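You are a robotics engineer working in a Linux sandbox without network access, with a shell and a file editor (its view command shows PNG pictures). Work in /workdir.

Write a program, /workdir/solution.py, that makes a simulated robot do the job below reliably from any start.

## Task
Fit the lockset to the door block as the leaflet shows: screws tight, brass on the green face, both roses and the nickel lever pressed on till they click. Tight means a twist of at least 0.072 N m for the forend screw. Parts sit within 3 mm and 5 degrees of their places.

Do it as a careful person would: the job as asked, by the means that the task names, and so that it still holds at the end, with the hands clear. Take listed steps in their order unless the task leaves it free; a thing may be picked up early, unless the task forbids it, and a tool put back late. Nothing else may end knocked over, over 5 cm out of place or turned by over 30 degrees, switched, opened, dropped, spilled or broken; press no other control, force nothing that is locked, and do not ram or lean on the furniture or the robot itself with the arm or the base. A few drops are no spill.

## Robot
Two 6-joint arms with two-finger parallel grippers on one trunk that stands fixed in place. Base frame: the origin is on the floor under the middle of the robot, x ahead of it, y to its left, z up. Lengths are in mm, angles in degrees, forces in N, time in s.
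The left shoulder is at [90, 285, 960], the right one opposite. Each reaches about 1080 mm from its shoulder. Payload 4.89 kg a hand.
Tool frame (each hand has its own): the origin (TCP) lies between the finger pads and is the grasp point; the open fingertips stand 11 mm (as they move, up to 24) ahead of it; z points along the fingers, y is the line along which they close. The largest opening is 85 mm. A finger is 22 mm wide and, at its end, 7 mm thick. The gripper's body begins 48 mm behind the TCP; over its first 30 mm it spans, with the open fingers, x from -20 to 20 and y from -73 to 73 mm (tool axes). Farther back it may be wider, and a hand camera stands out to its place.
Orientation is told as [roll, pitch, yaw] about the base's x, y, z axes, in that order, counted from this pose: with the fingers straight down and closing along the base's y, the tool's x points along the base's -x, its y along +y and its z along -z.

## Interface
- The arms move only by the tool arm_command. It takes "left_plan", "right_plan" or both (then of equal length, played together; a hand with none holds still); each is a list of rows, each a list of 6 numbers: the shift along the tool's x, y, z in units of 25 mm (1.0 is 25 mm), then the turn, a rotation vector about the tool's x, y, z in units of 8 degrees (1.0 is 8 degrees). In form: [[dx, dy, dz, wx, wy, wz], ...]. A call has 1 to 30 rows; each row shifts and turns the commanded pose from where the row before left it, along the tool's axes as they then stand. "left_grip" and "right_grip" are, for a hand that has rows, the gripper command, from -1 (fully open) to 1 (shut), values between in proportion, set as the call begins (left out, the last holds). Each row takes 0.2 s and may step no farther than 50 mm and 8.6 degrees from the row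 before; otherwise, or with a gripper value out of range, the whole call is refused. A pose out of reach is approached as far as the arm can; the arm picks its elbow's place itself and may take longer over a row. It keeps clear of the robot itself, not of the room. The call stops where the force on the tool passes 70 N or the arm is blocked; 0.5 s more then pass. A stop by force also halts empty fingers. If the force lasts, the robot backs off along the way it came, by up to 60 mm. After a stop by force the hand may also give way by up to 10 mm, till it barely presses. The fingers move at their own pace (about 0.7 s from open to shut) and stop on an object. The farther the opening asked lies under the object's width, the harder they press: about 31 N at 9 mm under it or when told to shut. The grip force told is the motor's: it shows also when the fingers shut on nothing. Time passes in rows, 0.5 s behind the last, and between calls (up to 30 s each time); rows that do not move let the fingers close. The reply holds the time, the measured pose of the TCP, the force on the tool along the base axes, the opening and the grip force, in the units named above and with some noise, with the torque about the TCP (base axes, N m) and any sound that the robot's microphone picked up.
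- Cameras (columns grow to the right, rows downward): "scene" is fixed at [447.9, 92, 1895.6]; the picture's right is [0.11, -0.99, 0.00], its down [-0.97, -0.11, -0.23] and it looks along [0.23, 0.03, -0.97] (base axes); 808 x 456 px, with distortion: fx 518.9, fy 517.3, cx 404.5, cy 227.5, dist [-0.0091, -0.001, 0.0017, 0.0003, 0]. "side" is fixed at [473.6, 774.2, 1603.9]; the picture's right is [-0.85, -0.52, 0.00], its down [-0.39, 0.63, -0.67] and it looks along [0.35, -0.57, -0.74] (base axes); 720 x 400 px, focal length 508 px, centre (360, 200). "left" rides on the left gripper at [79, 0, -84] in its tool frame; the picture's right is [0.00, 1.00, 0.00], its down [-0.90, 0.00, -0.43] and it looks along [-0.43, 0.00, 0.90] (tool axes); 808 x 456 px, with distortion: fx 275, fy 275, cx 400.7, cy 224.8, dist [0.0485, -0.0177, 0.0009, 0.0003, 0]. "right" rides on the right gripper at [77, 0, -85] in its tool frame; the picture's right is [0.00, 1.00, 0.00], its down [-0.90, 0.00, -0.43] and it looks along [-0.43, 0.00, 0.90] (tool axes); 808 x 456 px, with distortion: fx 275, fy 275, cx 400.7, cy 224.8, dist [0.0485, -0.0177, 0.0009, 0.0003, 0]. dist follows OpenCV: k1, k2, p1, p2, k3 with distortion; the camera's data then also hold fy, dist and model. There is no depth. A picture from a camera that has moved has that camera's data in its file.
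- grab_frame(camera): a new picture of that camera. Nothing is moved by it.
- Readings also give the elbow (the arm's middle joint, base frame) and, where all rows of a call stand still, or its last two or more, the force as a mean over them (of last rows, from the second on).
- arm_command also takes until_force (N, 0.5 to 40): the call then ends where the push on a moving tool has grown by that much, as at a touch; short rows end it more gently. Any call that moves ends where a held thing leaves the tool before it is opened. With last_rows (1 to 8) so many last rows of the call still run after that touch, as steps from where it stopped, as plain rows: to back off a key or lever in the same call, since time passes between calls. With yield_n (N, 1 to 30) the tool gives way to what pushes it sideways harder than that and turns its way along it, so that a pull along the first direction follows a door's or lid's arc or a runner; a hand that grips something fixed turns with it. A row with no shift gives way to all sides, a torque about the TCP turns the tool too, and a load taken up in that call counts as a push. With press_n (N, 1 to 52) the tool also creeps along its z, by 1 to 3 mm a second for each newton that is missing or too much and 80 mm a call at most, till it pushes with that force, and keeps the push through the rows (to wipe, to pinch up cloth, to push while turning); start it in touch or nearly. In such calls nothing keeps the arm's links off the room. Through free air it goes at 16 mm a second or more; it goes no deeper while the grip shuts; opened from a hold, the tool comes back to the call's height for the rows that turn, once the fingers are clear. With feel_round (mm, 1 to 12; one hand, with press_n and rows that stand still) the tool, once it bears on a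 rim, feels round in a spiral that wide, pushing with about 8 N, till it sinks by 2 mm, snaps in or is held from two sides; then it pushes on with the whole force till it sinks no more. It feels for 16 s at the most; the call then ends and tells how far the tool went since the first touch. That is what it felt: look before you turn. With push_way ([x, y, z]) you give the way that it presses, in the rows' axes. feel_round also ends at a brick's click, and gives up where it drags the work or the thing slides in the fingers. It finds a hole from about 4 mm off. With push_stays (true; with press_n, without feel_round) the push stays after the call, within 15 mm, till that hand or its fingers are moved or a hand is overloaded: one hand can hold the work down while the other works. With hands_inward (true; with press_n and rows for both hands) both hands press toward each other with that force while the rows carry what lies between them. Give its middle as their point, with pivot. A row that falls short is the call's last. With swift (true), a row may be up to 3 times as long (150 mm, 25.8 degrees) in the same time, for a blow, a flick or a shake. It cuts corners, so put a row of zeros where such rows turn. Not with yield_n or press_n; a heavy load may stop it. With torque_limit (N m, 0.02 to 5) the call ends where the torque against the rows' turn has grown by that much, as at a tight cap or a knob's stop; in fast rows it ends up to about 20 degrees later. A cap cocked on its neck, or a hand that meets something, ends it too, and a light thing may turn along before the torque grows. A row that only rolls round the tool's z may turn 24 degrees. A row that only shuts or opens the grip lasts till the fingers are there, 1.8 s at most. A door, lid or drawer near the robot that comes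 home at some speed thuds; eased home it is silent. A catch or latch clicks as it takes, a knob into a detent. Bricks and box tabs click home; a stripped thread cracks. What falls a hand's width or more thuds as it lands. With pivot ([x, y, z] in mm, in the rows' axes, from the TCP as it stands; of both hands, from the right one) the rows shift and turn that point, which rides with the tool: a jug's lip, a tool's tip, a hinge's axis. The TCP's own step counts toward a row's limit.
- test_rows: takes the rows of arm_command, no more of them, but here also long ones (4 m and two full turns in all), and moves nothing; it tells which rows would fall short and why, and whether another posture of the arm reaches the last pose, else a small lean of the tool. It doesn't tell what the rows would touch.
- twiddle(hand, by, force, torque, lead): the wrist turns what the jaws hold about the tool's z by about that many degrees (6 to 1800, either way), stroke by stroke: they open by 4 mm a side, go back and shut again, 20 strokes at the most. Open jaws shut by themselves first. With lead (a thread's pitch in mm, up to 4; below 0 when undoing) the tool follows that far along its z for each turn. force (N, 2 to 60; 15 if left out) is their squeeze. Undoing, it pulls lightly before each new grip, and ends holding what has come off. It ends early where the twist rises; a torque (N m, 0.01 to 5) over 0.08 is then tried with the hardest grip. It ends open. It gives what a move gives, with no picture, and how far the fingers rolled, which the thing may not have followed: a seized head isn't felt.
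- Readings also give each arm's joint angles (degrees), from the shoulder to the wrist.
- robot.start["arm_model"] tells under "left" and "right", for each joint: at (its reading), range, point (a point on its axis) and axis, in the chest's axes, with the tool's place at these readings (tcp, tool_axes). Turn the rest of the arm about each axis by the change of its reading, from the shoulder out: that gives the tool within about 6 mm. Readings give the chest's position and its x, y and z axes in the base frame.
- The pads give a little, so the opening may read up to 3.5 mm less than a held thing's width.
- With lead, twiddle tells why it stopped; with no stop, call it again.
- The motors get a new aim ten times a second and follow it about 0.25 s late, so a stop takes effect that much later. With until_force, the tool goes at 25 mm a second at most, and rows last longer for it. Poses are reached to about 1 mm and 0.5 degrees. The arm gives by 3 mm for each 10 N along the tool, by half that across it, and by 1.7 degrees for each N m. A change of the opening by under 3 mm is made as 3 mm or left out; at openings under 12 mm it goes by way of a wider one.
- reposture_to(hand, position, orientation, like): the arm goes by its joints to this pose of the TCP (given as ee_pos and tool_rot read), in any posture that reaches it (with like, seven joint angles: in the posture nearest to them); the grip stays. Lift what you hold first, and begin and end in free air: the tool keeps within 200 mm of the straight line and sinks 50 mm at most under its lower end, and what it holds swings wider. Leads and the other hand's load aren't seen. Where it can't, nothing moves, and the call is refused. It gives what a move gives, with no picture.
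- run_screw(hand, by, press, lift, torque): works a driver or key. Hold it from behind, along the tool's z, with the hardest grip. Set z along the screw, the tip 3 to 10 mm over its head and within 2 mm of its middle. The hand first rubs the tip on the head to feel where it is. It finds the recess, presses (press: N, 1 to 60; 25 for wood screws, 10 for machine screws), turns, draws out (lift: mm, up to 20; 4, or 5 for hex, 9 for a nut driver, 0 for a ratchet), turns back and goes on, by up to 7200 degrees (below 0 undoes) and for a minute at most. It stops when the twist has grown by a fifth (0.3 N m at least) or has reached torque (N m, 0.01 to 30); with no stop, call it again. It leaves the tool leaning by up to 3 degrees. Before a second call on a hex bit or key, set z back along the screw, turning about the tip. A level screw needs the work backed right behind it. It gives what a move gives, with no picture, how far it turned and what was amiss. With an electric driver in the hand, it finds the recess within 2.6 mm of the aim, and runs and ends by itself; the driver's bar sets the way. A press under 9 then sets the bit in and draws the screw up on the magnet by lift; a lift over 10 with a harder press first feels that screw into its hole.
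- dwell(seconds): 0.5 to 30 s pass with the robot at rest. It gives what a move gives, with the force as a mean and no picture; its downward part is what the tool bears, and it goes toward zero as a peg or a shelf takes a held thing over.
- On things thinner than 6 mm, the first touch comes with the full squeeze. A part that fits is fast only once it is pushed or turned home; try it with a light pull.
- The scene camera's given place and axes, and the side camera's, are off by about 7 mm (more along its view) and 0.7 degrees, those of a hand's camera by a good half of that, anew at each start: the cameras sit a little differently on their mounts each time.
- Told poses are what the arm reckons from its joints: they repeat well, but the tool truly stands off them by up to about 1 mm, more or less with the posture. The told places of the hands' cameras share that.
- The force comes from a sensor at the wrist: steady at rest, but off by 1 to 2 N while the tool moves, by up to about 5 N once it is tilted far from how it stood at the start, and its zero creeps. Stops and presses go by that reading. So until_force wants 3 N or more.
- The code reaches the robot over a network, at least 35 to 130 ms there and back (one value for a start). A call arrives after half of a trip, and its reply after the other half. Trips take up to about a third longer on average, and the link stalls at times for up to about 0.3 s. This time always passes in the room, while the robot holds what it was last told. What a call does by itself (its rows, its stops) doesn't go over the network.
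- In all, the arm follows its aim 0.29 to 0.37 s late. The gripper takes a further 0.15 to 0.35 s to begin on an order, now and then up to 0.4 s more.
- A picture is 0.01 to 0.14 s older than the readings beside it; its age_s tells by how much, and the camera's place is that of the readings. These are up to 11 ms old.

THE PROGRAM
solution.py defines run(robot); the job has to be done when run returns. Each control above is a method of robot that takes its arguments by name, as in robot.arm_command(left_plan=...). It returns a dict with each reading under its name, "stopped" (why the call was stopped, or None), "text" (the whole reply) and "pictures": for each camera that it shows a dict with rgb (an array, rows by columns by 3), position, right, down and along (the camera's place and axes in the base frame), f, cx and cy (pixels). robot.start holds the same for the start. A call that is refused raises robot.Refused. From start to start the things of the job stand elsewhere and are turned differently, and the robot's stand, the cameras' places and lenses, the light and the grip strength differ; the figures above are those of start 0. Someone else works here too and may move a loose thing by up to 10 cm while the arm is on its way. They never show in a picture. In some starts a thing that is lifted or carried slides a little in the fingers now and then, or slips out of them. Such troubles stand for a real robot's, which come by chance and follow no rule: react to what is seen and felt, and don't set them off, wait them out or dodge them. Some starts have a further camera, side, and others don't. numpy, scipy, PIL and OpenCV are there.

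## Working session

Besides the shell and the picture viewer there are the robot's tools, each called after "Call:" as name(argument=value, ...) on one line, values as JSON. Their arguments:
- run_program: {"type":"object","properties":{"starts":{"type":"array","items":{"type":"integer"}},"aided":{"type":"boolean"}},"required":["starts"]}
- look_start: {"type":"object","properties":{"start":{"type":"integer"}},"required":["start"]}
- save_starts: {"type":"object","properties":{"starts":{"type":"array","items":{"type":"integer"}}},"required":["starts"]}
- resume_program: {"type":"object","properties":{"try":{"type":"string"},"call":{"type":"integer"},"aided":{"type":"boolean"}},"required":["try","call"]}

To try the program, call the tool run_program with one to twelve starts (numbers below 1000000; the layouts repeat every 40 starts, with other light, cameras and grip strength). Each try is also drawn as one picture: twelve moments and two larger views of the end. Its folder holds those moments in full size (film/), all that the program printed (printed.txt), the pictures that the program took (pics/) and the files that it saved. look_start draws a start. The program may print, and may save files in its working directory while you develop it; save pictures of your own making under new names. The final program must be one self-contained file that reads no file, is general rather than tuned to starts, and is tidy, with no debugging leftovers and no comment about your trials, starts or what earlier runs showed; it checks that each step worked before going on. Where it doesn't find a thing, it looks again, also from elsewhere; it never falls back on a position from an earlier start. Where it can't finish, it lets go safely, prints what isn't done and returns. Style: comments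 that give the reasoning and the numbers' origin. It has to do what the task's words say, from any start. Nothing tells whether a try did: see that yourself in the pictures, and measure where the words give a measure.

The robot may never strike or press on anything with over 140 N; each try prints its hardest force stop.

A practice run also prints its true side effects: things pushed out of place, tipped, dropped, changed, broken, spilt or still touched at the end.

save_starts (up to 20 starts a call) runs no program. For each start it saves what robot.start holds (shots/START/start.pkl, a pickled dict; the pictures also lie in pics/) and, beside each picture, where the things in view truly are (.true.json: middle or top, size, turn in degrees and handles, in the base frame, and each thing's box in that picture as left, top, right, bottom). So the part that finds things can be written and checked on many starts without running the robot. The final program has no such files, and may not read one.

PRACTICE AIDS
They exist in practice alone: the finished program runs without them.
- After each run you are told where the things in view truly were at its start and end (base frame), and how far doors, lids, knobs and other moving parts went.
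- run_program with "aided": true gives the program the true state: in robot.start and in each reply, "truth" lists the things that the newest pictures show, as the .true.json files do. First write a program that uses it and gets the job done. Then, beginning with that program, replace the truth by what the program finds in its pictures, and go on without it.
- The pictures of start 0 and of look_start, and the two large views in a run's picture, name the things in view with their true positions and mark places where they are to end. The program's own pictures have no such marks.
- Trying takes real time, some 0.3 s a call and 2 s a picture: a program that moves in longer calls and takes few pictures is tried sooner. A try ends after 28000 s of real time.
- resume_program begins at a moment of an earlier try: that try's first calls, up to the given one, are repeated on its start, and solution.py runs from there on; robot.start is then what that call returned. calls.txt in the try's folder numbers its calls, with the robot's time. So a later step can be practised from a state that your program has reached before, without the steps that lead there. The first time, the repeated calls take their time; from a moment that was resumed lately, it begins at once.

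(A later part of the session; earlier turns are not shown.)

```bash
cd /workdir; cat src/dev.py; cat lg res.sh be.sh; cat src/p1_arm.py src/p4_motion.py
```

```text
# ---- DEV ----
import pickle,time,traceback
np.set_printoptions(precision=1,suppress=True,linewidth=250)
CEN={'brass lever':(45.5,0,-15.5),'nickel lever':(45.5,0,27.75),'thumbturn cylinder':(0,0,-9),'mortise lock':(0,0,-30.3),'forend screw':(0,0,-12),'brass rose':(0,0,5),'nickel rose':(0,0,5),'leaflet':(96,0,0),'slotted block':(0,0,22),'drilled block':(0,0,9)}
GRIP=[]; LOG=open('log.txt','w'); DEPTH=[0]; B=[None]
def log(*a): print(f"{B[0].calls:4d} {B[0].now['time']:6.0f}",' '*DEPTH[0]+' '.join(str(x) for x in a),file=LOG,flush=True)
def short(x):
    if isinstance(x,Part): return x.name
    if isinstance(x,np.ndarray) and x.shape==(4,4): return str(x[:3,3])
    if isinstance(x,Grasp): return f'G(w{x.width:.0f} z{x.pose[:3,2].round(2).tolist()} f{int(x.fits)})'
    if isinstance(x,Fit): return f'Fit({x.pose[:3,3]} {x.share:.2f} n{x.count})'
    if isinstance(x,(float,np.floating)): return f'{x:.1f}'
    if isinstance(x,Picture): return f'pic{x.n}{x.hand[0]}'
    if isinstance(x,(list,tuple)): return '['+' '.join(short(y) for y in x[:4])+']'
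    if isinstance(x,np.ndarray) and x.size>6: return 'arr'
    return str(x)
_fit=fit; FITS=[]
def fit(shape,pose,pictures,spread,others=(),axes=None):
    f=_fit(shape,pose,pictures,spread,others,axes); FITS.append((f,pose,shape,pictures,spread,list(others),axes)); del FITS[:-20]; return f
class Dev(Fitter):
    calls=0; npic=0
    def __init__(s,robot):
        B[0]=s; s.truths={}; s.shots=[]; s.cases=[]; super().__init__(robot)
    def call(s,control,**a):
        s.calls+=1
        try: r=super().call(control,**a)
        except Trouble as e:
            h=a.get('hand') or ('left' if 'left_plan' in a else 'right'); log('!! SLIP?',h,s.tool(h)[:3,3],'door',carry(inv(s.door),s.tool(h)[:3,3]),s.now.get('stopped'),s.now.get('heard'),[l[:40] for l in s.now['text'].split('\n') if 'row' in l],len(a.get(h+'_plan',[]))); raise
        finally:
            for t in s.now.get('truth',[]) if control=='grab_frame' else []:
                L=s.truths.setdefault(t['name'],[])
                if t['name']!='forend screw': L.clear()
                L[:]=[t]+[u for u in L if np.linalg.norm(np.subtract(t['centre'],u['centre']))>3]
        if control!='grab_frame':
            keys=('time','left_','right_','chest','left j','right j','pictures','truth')
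            ex=' | '.join(l for l in r['text'].split('\n') if not l.startswith(keys))
            ex=ex.replace('the force on the tool changed by as much as was asked; the commanded pose now lies on the row\'s line, as far along as the tool got','TOUCH')
            h=a.get('hand') or ('left' if 'left_plan' in a else 'right')
            GRIP.append(r[h+'_grip_force'])
            if ex.strip() or 'press_n' in a: log('*',h[0],s.tool(h)[:3,3],'F',r[h+'_contact_force'],'T',r[h+'_ft_torque'][2],'op',s.opening(h),ex[:330])
        return r
    def snap(s,h):
        p=super().snap(h); p.n=s.npic; s.npic+=1
        shot=dict(s.now['pictures'][h]); shot['rgb']=cv2.imencode('.png',shot['rgb'])[1]
        s.shots.append((h,shot,[(x.pose,x.size,x.corner) for x in p.robot_solids])); return p
    def err(s,part,pose):
        n='forend screw' if part.shape is SCREW else part.name
        if pose is None or n not in CEN or not s.truths.get(n): return ''
        c=carry(pose,CEN[n]); return 'E'+str(min((c-t['centre'] for t in s.truths[n]),key=np.linalg.norm))
    def state(s):
        return dict(door=s.door,mounts=s.mounts,lenses=s.lenses,glare=s.glare,unknown=s.unknown,block_was=s.block_was,parts=[(p.pose,p.fitted,p.fast,p.lost_at) for p in s.parts+s.furniture])
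    def dump(s): pickle.dump(dict(shots=s.shots,cases=s.cases,state=s.state(),truths=s.truths),open('dump.pkl','wb'))
def wrap(name):
    f=getattr(Fitter,name)
    def g(s,*a,**k):
        part=next((x for x in a if isinstance(x,Part)),None); quiet=name in ('remeasure','stayed','gauge','register','refit','push','wring','ratchet','feel_head','chain','seek','grip')
        if name=='fit_part' and not any(s.held(h) for h in HANDS): pickle.dump(s.state(),open(f'state{s.calls}.pkl','wb'))
        if not quiet: log('>',name,*[short(x) for x in a])
        DEPTH[0]+=1
        try: r=f(s,*a,**k)
        except Trouble as e: log('!',name,e); raise
        finally: DEPTH[0]-=1
        if name in ('gauge','register','refit','inspect'):
            F,pose,shape,pics,spread,others,axes=FITS[-1] if FITS else (None,)*7
            if F is not None: s.cases.append(dict(kind=name,part=part.name,pose=pose,fit=F.pose,share=F.share,pics=[(p.n,p.pose) for p in pics],spread=spread,axes=axes,others=[(x.pose,x.size,x.corner) for x in others],shape=([(x.pose,x.size,x.corner) for x in shape.solids],[(x.pose,x.size,x.corner) for x in shape.marks])))
            c=f'c{len(s.cases)-1}'
            if name=='refit': log('refit',part.name,c,short(a[1]),short(r),s.err(part,r.pose))
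            elif name=='register': log('reg',c,short(a[0]),f'{F.share:.2f} n{F.count}',step_of(inv(axes)@r@axes))
            elif name=='gauge': log('gauge',c,short(a[1]),f'{F.share:.2f} n{F.count} step',step_of(inv(pose)@F.pose),'rel',step_of(inv(min(s.homes(part),key=lambda H:apart(H,F.pose)[1]))@F.pose),s.err(part,F.pose))
            else: log('inspect',c,short(r),f'{F.share:.2f} n{F.count}',s.err(part,part.pose),[t['centre'] for t in s.truths.get(part.name,[])])
        elif name=='seek': log('seek',part.name,len(a[1]),short(part.pose),s.err(part,part.pose))
        elif name=='remeasure': log('remeasure',short(a[1]),short(a[2]),short(r),'tilt',short(np.degrees(np.arccos(np.clip(r.pose[2,2],-1,1)))),s.err(part,r.pose))
        elif name in ('ratchet','wring'):
            T=s.robot.grab_frame(camera=a[0]).get('truth',[]); s.calls+=1; log(name,*[short(x) for x in a[2:]],'=',r,'g',max(GRIP[-6:]),[t['yaw'] for t in T if 'forend screw' in t['name'] and np.linalg.norm(np.subtract(t['centre'],a[1][:3,3]))<60])
        elif name=='chain': log('chain',short(r[0]),''.join(x[0][0] for x in r[1] or []))
        elif quiet: log(name,*[short(x) for x in a],'=',short(r))
        return r
    setattr(Dev,name,g)
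_settle=Fitter.settle
def settle(s,h,pose,point=None,**o):
    r=_settle(s,h,pose,point,**o); log('settle',step_of(inv(pose@(np.eye(4) if point is None else point))@s.tool(h)@(np.eye(4) if point is None else point)),r); return r
Dev.settle=settle
for n in 'survey seek remeasure stayed find refit register gauge inspect take put lay_down hand_over aim push insert press_on press_home wring ratchet feel_head tighten fasten slide clear_way put_back fit_part chain grip'.split(): wrap(n)
_cand=candidates
def candidates(shape,*a,**k):
    r=_cand(shape,*a,**k); log('cand',[f'{f.share:.2f}@{carry(f.pose,shape.middle)[:2].round()}' for f in r[:4]]); return r
STATE=None; CALL0=0
def run(robot):
    b=Dev(robot) if STATE is None else None; t=time.process_time()
    try:
        if STATE is not None:
            st=pickle.loads(STATE); robot.start.setdefault('pictures',{}); b=Dev(robot); b.calls+=CALL0
            for p,v in zip(b.parts+b.furniture,st.pop('parts')): p.pose,p.fitted,p.fast,p.lost_at=v
            b.__dict__.update(st); b.survey=lambda:None; fp=b.fit_part; done=[p for p in b.parts if p.fitted and p.fast]
            b.fit_part=lambda p: None if p in done else fp(p)
        left=b.work(); print('LEFT',left,'time',b.now['time'],'calls',b.calls,'pics',b.npic,'cpu',round(time.process_time()-t))
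        if b.truths:
            b.call('grab_frame',camera='scene'); bad=[]
            for p in b.parts:
                e=b.err(p,b.door@p.home); v=np.array([float(x) for x in e[2:-1].split()]) if e else np.ones(3)*99
                if np.linalg.norm(v)>2.9: bad.append(p.name+e)
            print('OFF',bad,'grip',max(GRIP,default=0))
    except Exception: print(traceback.format_exc())
    b.dump()
#!/bin/sh
# lg RUN_startK [from] [to] : log without the routine lines
awk -v a=${2:-0} -v b=${3:-99999} '$1>=a && $1<=b' /workdir/runs/$1/log.txt | grep -v -E ' (cand|settle|reg |grip |> clear_way|> aim|> fasten|> inspect|> press_home)' | sed -E 's/ +/ /g; s/stopped in row [0-9]+ \((left|right) hand\): //; s/forend //; s/\[ /[/g' | cut -c1-${W:-170}
#!/bin/sh
# res.sh RUN CALL : build solution.py that resumes at that state
cd /workdir; sh be.sh dev.py
python - "$1" "$2" <<'P'
import sys,glob
b=open(glob.glob(f'/workdir/runs/{sys.argv[1]}*/state{sys.argv[2]}.pkl')[0],'rb').read()
s=open('/workdir/solution.py').read().replace('STATE=None; CALL0=0',f'STATE={b!r}; CALL0={sys.argv[2]}')
open('/workdir/solution.py','w').write(s)
P
cd /workdir/src; cat p?_*.py $1 > ../solution.py

# ---------------------------------------------------------------------------
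# The arms.  The lengths and ranges are those of robot.start["arm_model"]; the
# left arm is the mirror image of the right one.
# ---------------------------------------------------------------------------

ARM_BASE = np.array([60.0, -420.0, 960.0])
UPPER_ARM, FOREARM, WRIST_OUT, WRIST_ON, TOOL_LENGTH = 425.0, 392.0, 134.0, 100.0, 242.0
# The shoulder's ranges are cut to the space before the robot, and the fifth
# joint's so that the wrist keeps to one posture, well off its singularities.
JOINT_RANGE = np.array([[-75, 100], [-60, 112], [10, 160], [-63, 270], [12, 164], [-172, 172]], float)
TOOL_AT_ZERO = np.array([[-1.0, 0, 0], [0, 0, 1], [0, 1, 0]])
MIRROR = np.diag([1.0, -1, 1, 1])
TOOL_DOWN = np.diag([-1.0, 1, -1])


def spin(axis, radians):
    """Rotation matrices about one of the base's axes, for an array of angles."""
    i, j = (axis + 1) % 3, (axis + 2) % 3
    out = np.zeros(np.shape(radians) + (3, 3))
    out[..., axis, axis] = 1
    out[..., i, i] = out[..., j, j] = np.cos(radians)
    out[..., j, i] = np.sin(radians)
    out[..., i, j] = -np.sin(radians)
    return out


def forward(hand, joints):
    """For rows of joint angles: the arm's seven corner points, and the tool's pose."""
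    q = np.radians(np.atleast_2d(joints))
    axes = spin(2, q[:, 0])
    across = axes[:, :, 1]
    axes = axes @ spin(1, q[:, 1])
    elbow = ARM_BASE + UPPER_ARM * axes[:, :, 2]
    axes = axes @ spin(1, q[:, 2])
    wrist = elbow + FOREARM * axes[:, :, 2]
    axes = axes @ spin(1, -q[:, 3])
    last = wrist + WRIST_OUT * across + WRIST_ON * axes[:, :, 0]
    axes = axes @ spin(0, -q[:, 4])
    tool = np.tile(np.eye(4), (len(q), 1, 1))
    tool[:, :3, 3] = last + TOOL_LENGTH * axes[:, :, 1]
    tool[:, :3, :3] = axes @ spin(1, q[:, 5]) @ TOOL_AT_ZERO
    points = np.stack([ARM_BASE + 138 * across, elbow + 138 * across, elbow + 7 * across,
                       wrist + 7 * across, wrist + WRIST_OUT * across, last, tool[:, :3, 3]], 1)
    if hand == "left":
        return points * [1, -1, 1], MIRROR @ tool @ MIRROR
    return points, tool


def joints_for(hand, tool):
    """The joint angles for one or many tool poses; NaN where the arm is too short."""
    if hand == "left":
        tool = MIRROR @ tool @ MIRROR
    last = tool[..., :3, 3] - TOOL_LENGTH * tool[..., :3, 2] - ARM_BASE
    with np.errstate(invalid="ignore"):
        radial = np.sqrt(last[..., 0] ** 2 + last[..., 1] ** 2 - WRIST_OUT ** 2)
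        q1 = np.arctan2(last[..., 1], last[..., 0]) - np.arctan2(WRIST_OUT, radial)
        m = spin(2, -q1) @ tool[..., :3, :3] @ TOOL_AT_ZERO.T
        q5 = np.arccos(np.clip(m[..., 1, 1], -1, 1))
        pitch = np.arctan2(-m[..., 0, 1], -m[..., 2, 1])
        q6 = np.arctan2(-m[..., 1, 0], m[..., 1, 2])
        out, up = radial - WRIST_ON * np.cos(pitch), last[..., 2] + WRIST_ON * np.sin(pitch)
        q3 = np.arccos((out ** 2 + up ** 2 - UPPER_ARM ** 2 - FOREARM ** 2) / (2 * UPPER_ARM * FOREARM))
        q2 = np.arctan2(out, up) - np.arctan2(FOREARM * np.sin(q3), UPPER_ARM + FOREARM * np.cos(q3))
    joints = np.degrees(np.stack([q1, q2, q3, q2 + q3 - pitch, q5, q6], -1))
    joints[..., 3] = (joints[..., 3] + 76) % 360 - 76
    return joints


def leeway(joints):
    """Degrees left to the nearest end of a joint's range; negative out of reach."""
    room = np.minimum(joints - JOINT_RANGE[:, 0], JOINT_RANGE[:, 1] - joints).min(-1)
    return np.nan_to_num(room, nan=-99.0)


def link_balls():
    """Balls along the links, as weights of the corner points, and their radii."""
    weights, radii = [], []
    for a, b, first, last, count, radius in (
            (0, 1, 0.15, 1.0, 7, 56), (2, 1, 0.1, 1.25, 3, 62), (2, 3, 0.12, 0.9, 8, 42),
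            (3, 4, -0.33, 0.7, 5, 44), (4, 5, -0.35, 0.75, 4, 44), (5, 6, -0.14, 0.2, 4, 44)):
        for share in np.linspace(first, last, count):
            weights.append(np.eye(7)[a] * (1 - share) + np.eye(7)[b] * share)
            radii.append(radius)
    return np.array(weights), np.array(radii, float)


LINK_WEIGHTS, LINK_RADII = link_balls()
LONG_LINKS = 18  # so many of these balls make up the upper arm, the elbow and the forearm
FINGER_BALLS = 18  # so many of a hand's balls make up the two fingers' ends


def fingertip(opening):
    """How far the fingertips stand ahead of the TCP: they swing on links 57 mm long."""
    return 24.1 - 57 + math.sqrt(57 ** 2 - (opening / 2 - 6) ** 2)


def hand_balls(opening):
    """The gripper with its camera as balls (x, y, z, radius), in the tool's axes.

    Each radius includes the berth that this piece is to be given: next to none
    at the fingertips, more farther back, where an error of angle counts.
    """
    tip, half = fingertip(opening), opening / 2
    finger = [(x, half + 3.5, tip - 3.5, 3.5) for x in (-7.5, 0, 7.5)]
    finger += [(x, half + 6.5, tip - back, 7) for x in (-4.5, 4.5) for back in (12, 22, 32)]
    finger += [(x, half + out, tip - 45, 11) for x in (-5, 5) for out in (10, 22)]
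    outer = 52 + 0.14 * opening
    finger += [(0, (half + 22 + outer) / 2, (tip - 113) / 2, 19), (0, outer - 4, -74, 22)]
    balls = [(x, side * y, z, r) for x, y, z, r in finger for side in (-1, 1)]
    balls += [(0, y, -68, 24) for y in (-22, 0, 22)] + [(0, y, -98, 38) for y in (-20, 20)]
    balls += [(0, 0, -130, 47), (0, 0, -162, 48), (-40, 0, -104, 30), (55, 0, -108, 22), (88, 0, -98, 29)]
    return np.array(balls, float)


def hand_solids(opening):
    """What of the gripper can stand in a camera's line of sight."""
    tip, half = fingertip(opening), opening / 2
    solids = [box((-22, 22), (-66, 66), (-100, -46)), bar((0, 0, -260), (0, 0, -95), 80)]
    for side in (0, 180):
        solids += [s.at(turn(Z, side)) for s in (
            box((-11.5, 11.5), (half - 0.3, half + 8), (tip - 38, tip + 0.5)),
            box((-11.5, 11.5), (half + 6, half + 14), (tip - 38, tip - 5)),
            box((-16, 16), (half, half + 36), (-50, tip - 36)))]
    return solids



def arm_solids(hand, joints, tool, opening):
    """What of an arm can stand in a camera's line of sight."""
    points = forward(hand, joints)[0][0]
    links = [bar(points[a], points[b], diameter) for a, b, diameter in (
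        (0, 1, 115), (1, 2, 125), (2, 3, 90), (3, 4, 95), (4, 5, 95))]
    return links + [s.at(tool) for s in hand_solids(opening)]

# ---------------------------------------------------------------------------
# Moving without touching anything.
# ---------------------------------------------------------------------------

# The trunk and the beam that bears the arms, and the table as an endless slab.
FIXED = [bar((0, 0, 0), (0, 0, 1050), 400), box((-150, 180), (-500, 500), (700, 900)),
         box((250, 3000), (-3000, 3000), (0, TABLE))]
JOINT_COST = np.array([1.6, 1.6, 1.2, 0.8, 0.8, 0.5])  # about how far a degree moves things


def arm_balls(hand, joints, tool_balls):
    """Centres (for each row of joints) and radii of the balls of an arm and its hand."""
    points, tool = forward(hand, joints)
    return (np.concatenate([LINK_WEIGHTS @ points, carry(tool, tool_balls[:, :3])], 1),
            np.r_[LINK_RADII + 8, tool_balls[:, 3]])


class Space:
    """What one arm, with these balls riding on its tool, has to keep clear of."""

    def __init__(self, hand, tool_balls, solids, other=None):
        self.hand, self.tool_balls, self.solids, self.other = hand, tool_balls, Solids(solids), other

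    def clearance(self, joints, grasping=False):
        """The narrowest gap for each row of joint angles; negative where it touches.

        In a grasp the fingers are placed far more exactly than the rest, so their gaps
        then count several times over, and those of the links less than half.
        """
        centres, radii = arm_balls(self.hand, joints, self.tool_balls)
        first = 7  # the upper arm stays far from everything but the other arm
        gaps = self.solids.distance(centres[:, first:]) - radii[first:]
        riding = len(LINK_RADII)
        if grasping:
            links, fingers, _ = np.split(gaps, [riding - first, riding - first + FINGER_BALLS], axis=1)
            links[links > 0] *= 0.4
            fingers *= 10
        gap = gaps.min(1)
        own = np.linalg.norm(centres[:, riding:, None] - centres[:, None, 2:LONG_LINKS:2], axis=-1)
        gap = np.minimum(gap, (own - radii[riding:, None] - radii[2:LONG_LINKS:2]).min((1, 2)) + 10)
        if self.other is not None:
            between = cdist(centres.reshape(-1, 3), self.other[:, :3]) - self.other[:, 3]
            gap = np.minimum(gap, (between.min(1).reshape(len(centres), -1) - radii).min(1))
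        return gap

    def route(self, start, goal, over=None, berth=18.0):
        """Joint angles to pass through from start to goal, or None.

        The shortest way through a cloud of postures is sought, and its legs are
        only tested when they come up.  The berth narrows toward the two ends as
        far as these themselves are hemmed in.  If over is a box, the tool stays
        in it, or as near to it as at the ends.
        """
        ends = np.array([start, goal])
        end_gap, end_tool = self.clearance(ends), forward(self.hand, ends)[1]
        over = over and Solids([over])

        def free(joints):
            places = forward(self.hand, joints)[1][:, :3, 3]
            away = cdist(places, end_tool[:, :3, 3])
            clear = self.clearance(joints) >= np.minimum(berth, (end_gap - 1.5 + 0.15 * away).min(1))
            return clear & (not over or over.distance(places) < max(0, *over.distance(end_tool[:, :3, 3]) + 10))

        def leg_free(a, b):
            count = math.ceil(np.abs((b - a) * JOINT_COST).max() / 2.0) + 2
            return free(np.linspace(a, b, count)).all()

        if leg_free(start, goal):
            return ends
        rng = np.random.default_rng(0)
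        lifted = joints_for(self.hand, np.array([
            shift(-inward, 0, up) @ tool @ shift(0, 0, -back) for tool in end_tool
            for up, back, inward in ((0, 50, 0), (60, 0, 0), (60, 50, 20), (130, 0, 30),
                                     (130, 60, 60), (220, 40, 120), (60, 120, 100))]))
        for spread in (12, 30):
            cloud = start + rng.uniform(-0.1, 1.1, (150, 6)) * (goal - start) + rng.normal(0, spread, (150, 6))
            nodes = np.r_[lifted, cloud - [0, 10, 0, 0, 0, 0]]
            nodes = nodes[leeway(nodes) > 0]
            nodes = np.r_[ends, nodes[free(nodes)]]
            cost = cdist(nodes * JOINT_COST, nodes * JOINT_COST) + 3
            tested = set()
            for _ in range(250):
                length, before = dijkstra(cost, indices=0, return_predecessors=True)
                if not np.isfinite(length[1]):
                    break
                path = [1]
                while path[0]:
                    path.insert(0, before[path[0]])
                for a, b in zip(path, path[1:]):
                    if (a, b) not in tested and not leg_free(nodes[a], nodes[b]):
                        cost[a, b] = cost[b, a] = 0
                        break
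                    tested.add((a, b))
                else:
                    return nodes[path]
        return None


class Arms:
    """The robot's controls, in poses."""

    def __init__(self, robot):
        self.robot, self.now = robot, robot.start
        self.snaps = 0    # how many snaps have been heard so far

    def call(self, control, **arguments):
        try:
            reply = getattr(self.robot, control)(**arguments)
        except self.robot.Refused as refusal:
            raise Trouble(f"the robot refused {control}: {refusal}") from refusal
        self.now = {**self.now, **reply}
        self.snaps += any(sound in str(reply.get("heard")) for sound in ("snap", "click"))
        return reply

    def tool(self, hand):
        pose = shift(self.now[hand + "_ee_pos"])
        pose[:3, :3] = Rotation.from_euler("xyz", self.now[hand + "_tool_rot"], degrees=True).as_matrix() @ TOOL_DOWN
        return pose

    def joints(self, hand):
        return np.delete(np.array(self.now[hand + "_joint angles"], float), 2)

    def opening(self, hand):
        return self.now[hand + "_opening"]

    def play(self, hand, poses, opening=None, still=1, **options):
        """Send the tool through these poses, one row each.  Returns why it stopped, or None."""
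        poses = [self.tool(hand), *poses]
        rows = [(step_of(inv(a) @ b) / [25, 25, 25, 8, 8, 8]).tolist() for a, b in zip(poses, poses[1:])]
        rows += [[0.0] * 6] * still
        if opening is not None:
            options[hand + "_grip"] = float(np.clip(1 - 2 * opening / 85, -1, 1))
        for first in range(0, len(rows), 30):
            reply = self.call("arm_command", **{hand + "_plan": rows[first:first + 30]}, **options)
            if reply["stopped"] or "out of reach" in reply["text"]:
                return reply["stopped"] or "out of reach"
        return None

    def grip(self, hand, opening):
        self.play(hand, [], opening)
        return self.opening(hand)

    def straight(self, hand, pose, step=20.0, **options):
        distance, angle = apart(self.tool(hand), pose)
        count = max(1, math.ceil(distance / step), math.ceil(angle / 6))
        return self.play(hand, line(self.tool(hand), pose, count), **options)

    def settle(self, hand, pose, point=None, **options):
        """Go to a pose as exactly as can be.  Returns why the hand stopped, or None.

        The tool stands on a grid of about 1.1 mm and half a degree.  So a small error is
        only corrected in part, lest it hop to and fro; and what is left, square to the
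        z axis of the pose point (in the tool's axes), is taken out there by a slight turn.
        """
        stopped = self.straight(hand, pose, 5.0, still=2, **options)
        for _ in range(3):
            if not stopped and apart(self.tool(hand), pose)[0] > 0.8:
                stopped = self.play(hand, line(self.tool(hand), pose, 5)[2:3], still=2, **options)
        for _ in range(2 * (point is not None)):
            error = carry(inv(self.tool(hand) @ point), (pose @ point)[:3, 3])[:2]
            if not stopped and np.linalg.norm(error) > 0.25:
                swing = np.cross(point[:3, 3], point[:3, :2].T) * math.pi / 180
                degrees = swing.T @ np.linalg.solve(swing @ swing.T + 0.02 * np.eye(2), error)
                stopped = self.play(hand, [self.tool(hand) @ pose_of(np.r_[0 * Z, degrees])], still=2, **options)
        return stopped

    def press(self, hand, way, force, rows=8, **options):
        """Press along a way, given in the base frame."""
        return self.play(hand, [], still=rows, press_n=force, push_way=(way @ self.tool(hand)[:3, :3]).tolist(), **options)

    def follow(self, hand, path, opening=None):
        """Go through these joint angles, in rows as long as the robot takes them."""
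        poses = []
        start = joints_for(hand, self.tool(hand))
        for a, b in zip([start, *path[1:-1]], path[1:]):
            count = max(1, math.ceil(np.abs(b - a).max() / 8))
            while True:
                leg = forward(hand, np.linspace(a, b, count + 1))[1]
                steps = np.array([apart(p, q) for p, q in zip(leg, leg[1:])])
                excess = (steps / [45, 8]).max()
                if excess <= 1:
                    break
                count = math.ceil(count * excess)
            poses += list(leg[1:])
        return self.play(hand, poses, opening, still=2)
```

```bash
cd /workdir; W=220 ./lg 052_start4 | head -120
```

```text
 78 202 > fit_part far screw
 78 202 chain 16.2 r
 78 202 chain -inf 
 78 202 chain -inf 
 78 202 chain 19.9 l
 78 202 chain -inf 
 78 202 > take far screw left G(w9 z[-0.9, 0.0, 0.43] f0) [612.6 28.3 725.7]
 81 218 refit near screw c0 [pic0l] Fit([687.5 170.4 725.5] 0.80 n11) E[1.4 -0.9 1.2]
 81 218 refit far screw c1 [pic0l] Fit([612.4 27.6 725.4] 0.73 n34) E[-0.3 -0. 1.1]
 86 226 * l [623.1 17.1 746.4] F [1.4, 1.6, 1.0] T 0.17 op 14.5 TOUCH
 89 230 chain -inf 
 89 230 > lay_down far screw
 89 230 chain 15.3 l
 89 230 chain 15.3 l
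 89 230 chain 15.3 l
 89 230 chain 15.3 l
 89 230 chain 15.3 l
 89 230 chain 15.3 l
 89 230 chain 15.3 l
 89 230 chain 15.3 l
 89 230 chain 15.3 l
 89 230 chain 15.3 l
 89 230 chain 15.3 l
 89 230 chain 15.3 l
 91 245 > put far screw [892.8 497.1 725.7]
 92 247 * l [879. 501.7 747.4] F [-1.8, -1.4, 1.3] T 0.09 op 4.0 TOUCH
 94 250 chain 15.3 l
 94 250 > take far screw left G(w9 z[-0.97, 0.0, -0.24] f1) [893.2 497.1 725.7]
 96 253 refit brass rose c2 [pic1l] Fit([887.8 354.6 721.1] 0.93 n104) E[-1.2 -0.4 1.1]
 96 253 refit brass lever c3 [pic1l] Fit([681.7 358.7 729.6] 0.78 n80) E[-3.6 -0.2 0.6]
 96 253 refit far screw c4 [pic1l] Fit([893.4 495.9 725.6] 0.78 n51) E[-0.9 -0.1 1.2]
 101 261 chain 15.3 l
 101 261 > insert far screw
 105 271 gauge c7 [pic2r pic3l] 0.78 n75 step [1.9 0.9 -0.4 0.6 -1.5 -0.1] rel [0.1 -1.2 32.2 0.4 -1.5 0.5] E[-0.2 0.4 -1.5]
 109 281 push far screw [836.8 81. 904. ] 4 = 10.4
 111 284 > tighten far screw
 117 297 * l [838.2 79.9 932.3] F [-0.2, 0.0, 1.2] T 0.01 op 0.0 TOUCH
 117 297 feel_head left [838.3 80.1 927.8] = 4.5
 145 378 ratchet 4.5 800 0.1 0.7 = False g 38.9 [4.0]
 148 384 * l [838.3 79.6 930.4] F [0.0, -0.5, 1.1] T 0.01 op 0.0 TOUCH
 148 384 feel_head left [838.3 80.1 927.8] = 2.6
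 176 464 ratchet 2.6 800 0.1 0.7 = False g 39.0 [-138.0]
 179 471 * l [838.7 79.8 928.4] F [0.1, -0.3, 0.6] T 0.01 op 0.0 TOUCH
 179 471 feel_head left [838.3 80.1 927.8] = 0.6
 196 522 * l [838.7 80.3 924.4] F [-0.2, 0.0, 0.1] T -0.07 op 8.9 the torque grew by the amount asked; the commanded pose is now the measured one
 199 525 ratchet 0.6 800 0.1 0.7 = True g 38.8 [127.0]
 202 531 * l [838. 80.1 927.7] F [-0.8, -0.3, 1.1] T 0.01 op 0.0 TOUCH
 202 531 feel_head left [838.3 80.1 927.8] = -0.1
 246 677 ratchet -0.1 1400 0.2 = False g 38.9 [111.0]
 252 688 * l [838.1 80.4 924.4] F [0.1, -1.0, 0.3] T -0.02 op 8.9 the torque grew by the amount asked; the commanded pose is now the measured one
 255 691 ratchet -0.1 140 0.1 = True g 38.9 [111.0]
 258 698 * l [838.7 80.2 927.5] F [-0.3, -0.1, 0.6] T 0.01 op 0.0 TOUCH
 258 698 feel_head left [838.3 80.1 927.8] = -0.3
 259 699 > fit_part near screw
 259 699 chain 19.9 l
 259 699 > take near screw left G(w9 z[-0.99, 0.0, -0.11] f1) [686.7 171.7 725.6]
 261 703 refit slotted block c9 [pic5l] Fit([867.2 224.9 721. ] 0.99 n105) E[1.2 -0.1 1. ]
 261 703 refit drilled block c10 [pic5l] Fit([542. -7. 720.] 0.53 n115) E[-138. 93. 0.]
 261 703 refit near screw c11 [pic5l] Fit([686.7 170.5 725.3] 0.72 n54) E[0.5 -0.8 0.9]
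 265 710 * l [689.1 167.4 744.1] F [0.2, -0.2, 0.1] T 0.0 op 16.8 TOUCH
 268 714 chain 20.7 l
 268 714 > insert near screw
 272 724 gauge c14 [pic6r pic7l] 0.79 n70 step [1.4 0.3 0.8 -0.9 -1.9 -0.1] rel [0.9 -0.5 33.2 -0.6 -1.6 -0.3] E[0.6 1. 1.5]
 276 734 push near screw [701. 80.4 904.4] 4 = 9.8
 278 736 > tighten near screw
 283 746 * l [701.7 80.3 932.6] F [0.0, 0.2, 0.0] T 0.01 op 0.0 TOUCH
 283 746 feel_head left [701.8 80. 928.4] = 4.2
 311 828 ratchet 4.2 800 0.1 0.7 = False g 39.1 [25.0]
 314 835 * l [701.9 80.1 930.5] F [0.4, -0.1, 0.2] T -0.01 op 0.0 TOUCH
 314 835 feel_head left [701.8 80. 928.4] = 2.1
 342 914 ratchet 2.1 800 0.1 0.7 = False g 39.1 [-111.0]
 345 920 * l [702.3 80. 928.9] F [0.1, -0.5, 0.9] T 0.02 op 0.0 TOUCH
 345 920 feel_head left [701.8 80. 928.4] = 0.5
 366 982 * l [702.1 80.1 924. ] F [2.5, -0.2, -0.4] T -0.04 op 8.9 the torque grew by the amount asked; the commanded pose is now the measured one
 369 985 ratchet 0.5 800 0.1 0.7 = True g 38.9 [145.0]
 372 992 * l [701.7 80.2 927.7] F [0.8, 0.0, 0.3] T 0.01 op 0.0 TOUCH
 372 992 feel_head left [701.8 80. 928.4] = -0.7
 395 1071 * l [701.5 80.3 924.1] F [0.1, 0.7, 2.5] T -0.01 op 8.9 stops so far: 1, the hardest at 70 N | the force on the tool passed its limit at 70 N (the readings are from after the stop); the commanded pose is now th
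 396 1072 * l [701.5 80.3 924.1] F [-1.5, -1.6, 1.3] T 0.01 op 8.9 stops so far: 1, the hardest at 70 N | the held thing left the tool; the commanded pose is now the measured one
 397 1072 !! SLIP? left [701.5 80.3 924.1] door [-68.6 -0.3 23.3] the held thing left the tool; the commanded pose is now the measured one None ['stopped in row 1 (left hand): the held t'] 19
 397 1072 ! ratchet the robot refused arm_command: row 1 steps farther than a row can; nothing moved
 397 1072 ! tighten the robot refused arm_command: row 1 steps farther than a row can; nothing moved
 397 1072 ! fit_part the robot refused arm_command: row 1 steps farther than a row can; nothing moved
 397 1072 > fit_part near screw
 397 1072 > tighten near screw
 398 1074 * l [702.5 81.2 950. ] F [0.4, 0.1, -0.4] T -0.01 op 30.4 stops so far: 1, the hardest at 70 N
 400 1075 * l [702.4 80.3 949.8] F [0.5, 0.0, -0.7] T -0.02 op 0.0 stops so far: 1, the hardest at 70 N
 401 1076 * l [702. 80.2 940.4] F [0.7, -0.2, -0.1] T -0.02 op 0.0 stops so far: 1, the hardest at 70 N
 402 1079 * l [701.6 79.8 927.5] F [0.9, -0.2, 0.3] T 0.01 op 0.0 stops so far: 1, the hardest at 70 N | TOUCH
 402 1079 feel_head left [702. 80. 928.1] = -0.6
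 403 1081 * l [701.6 79.8 929.6] F [1.1, 0.1, -0.3] T 0.01 op 14.9 stops so far: 1, the hardest at 70 N
 404 1082 * l [702.2 81. 924.5] F [0.6, 0.0, -0.4] T 0.01 op 14.9 stops so far: 1, the hardest at 70 N
 405 1084 * l [701.9 80.2 924.1] F [1.2, 1.2, 1.7] T 0.01 op 14.9 stops so far: 1, the hardest at 70 N
 406 1087 * l [702. 79.8 924.1] F [0.5, 0.1, -0.9] T 0.0 op 14.9 stops so far: 1, the hardest at 70 N
 407 1088 * l [701.8 80. 924.1] F [-0.7, 0.9, -0.3] T -0.02 op 8.9 stops so far: 1, the hardest at 70 N
 408 1090 * l [702.4 80.2 924.2] F [0.8, -0.4, -0.2] T -0.03 op 8.9 stops so far: 1, the hardest at 70 N | the torque grew by the amount asked; the commanded pose is now the measured one
 409 1092 * l [702.4 80.2 924.2] F [0.5, 0.1, -0.7] T 0.0 op 14.5 stops so far: 1, the hardest at 70 N
 410 1093 * l [702.4 80.1 932.4] F [0.6, 0.2, -0.7] T -0.02 op 14.5 stops so far: 1, the hardest at 70 N
 411 1093 ratchet -0.6 800 0.1 0.7 = True g 39.1 [125.0]
 412 1094 * l [702.1 79.7 949.7] F [0.8, -0.3, -0.8] T -0.02 op 0.0 stops so far: 1, the hardest at 70 N
 413 1096 * l [701.8 80.1 940.5] F [0.8, 0.1, -0.2] T 0.0 op 0.0 stops so far: 1, the hardest at 70 N
 414 1098 * l [702. 80.1 927.5] F [0.5, -0.3, 0.6] T -0.01 op 0.0 stops so far: 1, the hardest at 70 N | TOUCH
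 414 1098 feel_head left [702. 80. 928.1] = -0.6
 415 1100 * l [702.1 80.4 929.6] F [0.5, -0.3, -0.7] T -0.01 op 14.9 stops so far: 1, the hardest at 70 N
 416 1102 * l [701.9 79.6 924.3] F [0.8, 0.2, 0.9] T 0.0 op 14.9 stops so far: 1, the hardest at 70 N
 417 1105 * l [701.7 80.7 924.2] F [0.5, 0.1, -0.5] T 0.0 op 14.9 stops so far: 1, the hardest at 70 N
 418 1106 * l [702.3 79.8 924.3] F [2.8, -1.9, -0.8] T 0.0 op 8.9 stops so far: 1, the hardest at 70 N
 419 1113 * l [702.1 81.1 924.4] F [4.8, 0.8, 0.6] T 0.05 op 8.9 stops so far: 1, the hardest at 70 N
 420 1115 * l [702.1 81.1 924.4] F [0.3, -0.4, -0.9] T 0.0 op 15.2 stops so far: 1, the hardest at 70 N
 421 1120 * l [700.7 80.4 924.3] F [0.7, -0.1, -0.4] T -0.01 op 15.2 stops so far: 1, the hardest at 70 N
 422 1122 * l [701.6 79.6 924.3] F [4.3, -2.5, -0.4] T 0.01 op 8.9 stops so far: 1, the hardest at 70 N
 423 1129 * l [702. 81.2 924.3] F [5.2, 0.3, 1.3] T 0.04 op 8.9 stops so far: 1, the hardest at 70 N
 424 1131 * l [702.1 81.2 924.3] F [0.5, -0.4, -0.6] T 0.0 op 15.2 stops so far: 1, the hardest at 70 N
 425 1136 * l [700.7 80.2 924.1] F [0.6, 0.0, 2.8] T -0.03 op 15.2 stops so far: 1, the hardest at 70 N
 426 1138 * l [701.4 79.4 924.2] F [3.6, -3.2, 1.8] T 0.01 op 8.9 stops so far: 1, the hardest at 70 N
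 427 1144 * l [702.3 80.8 924.2] F [4.8, 1.5, 1.8] T 0.04 op 8.9 stops so far: 1, the hardest at 70 N
 428 1146 * l [702.3 80.9 924.2] F [0.6, 0.1, -0.5] T -0.01 op 15.2 stops so far: 1, the hardest at 70 N
 429 1152 * l [700. 79.7 924.1] F [-1.2, 0.1, 2.7] T -0.02 op 15.2 stops so far: 1, the hardest at 70 N
 430 1153 * l [701.1 79.1 924.2] F [2.7, -4.3, 2.2] T 0.02 op 8.9 stops so far: 1, the hardest at 70 N
 431 1161 * l [702.2 80.8 924.2] F [4.5, 0.1, 1.6] T 0.06 op 8.9 stops so far: 1, the hardest at 70 N
```

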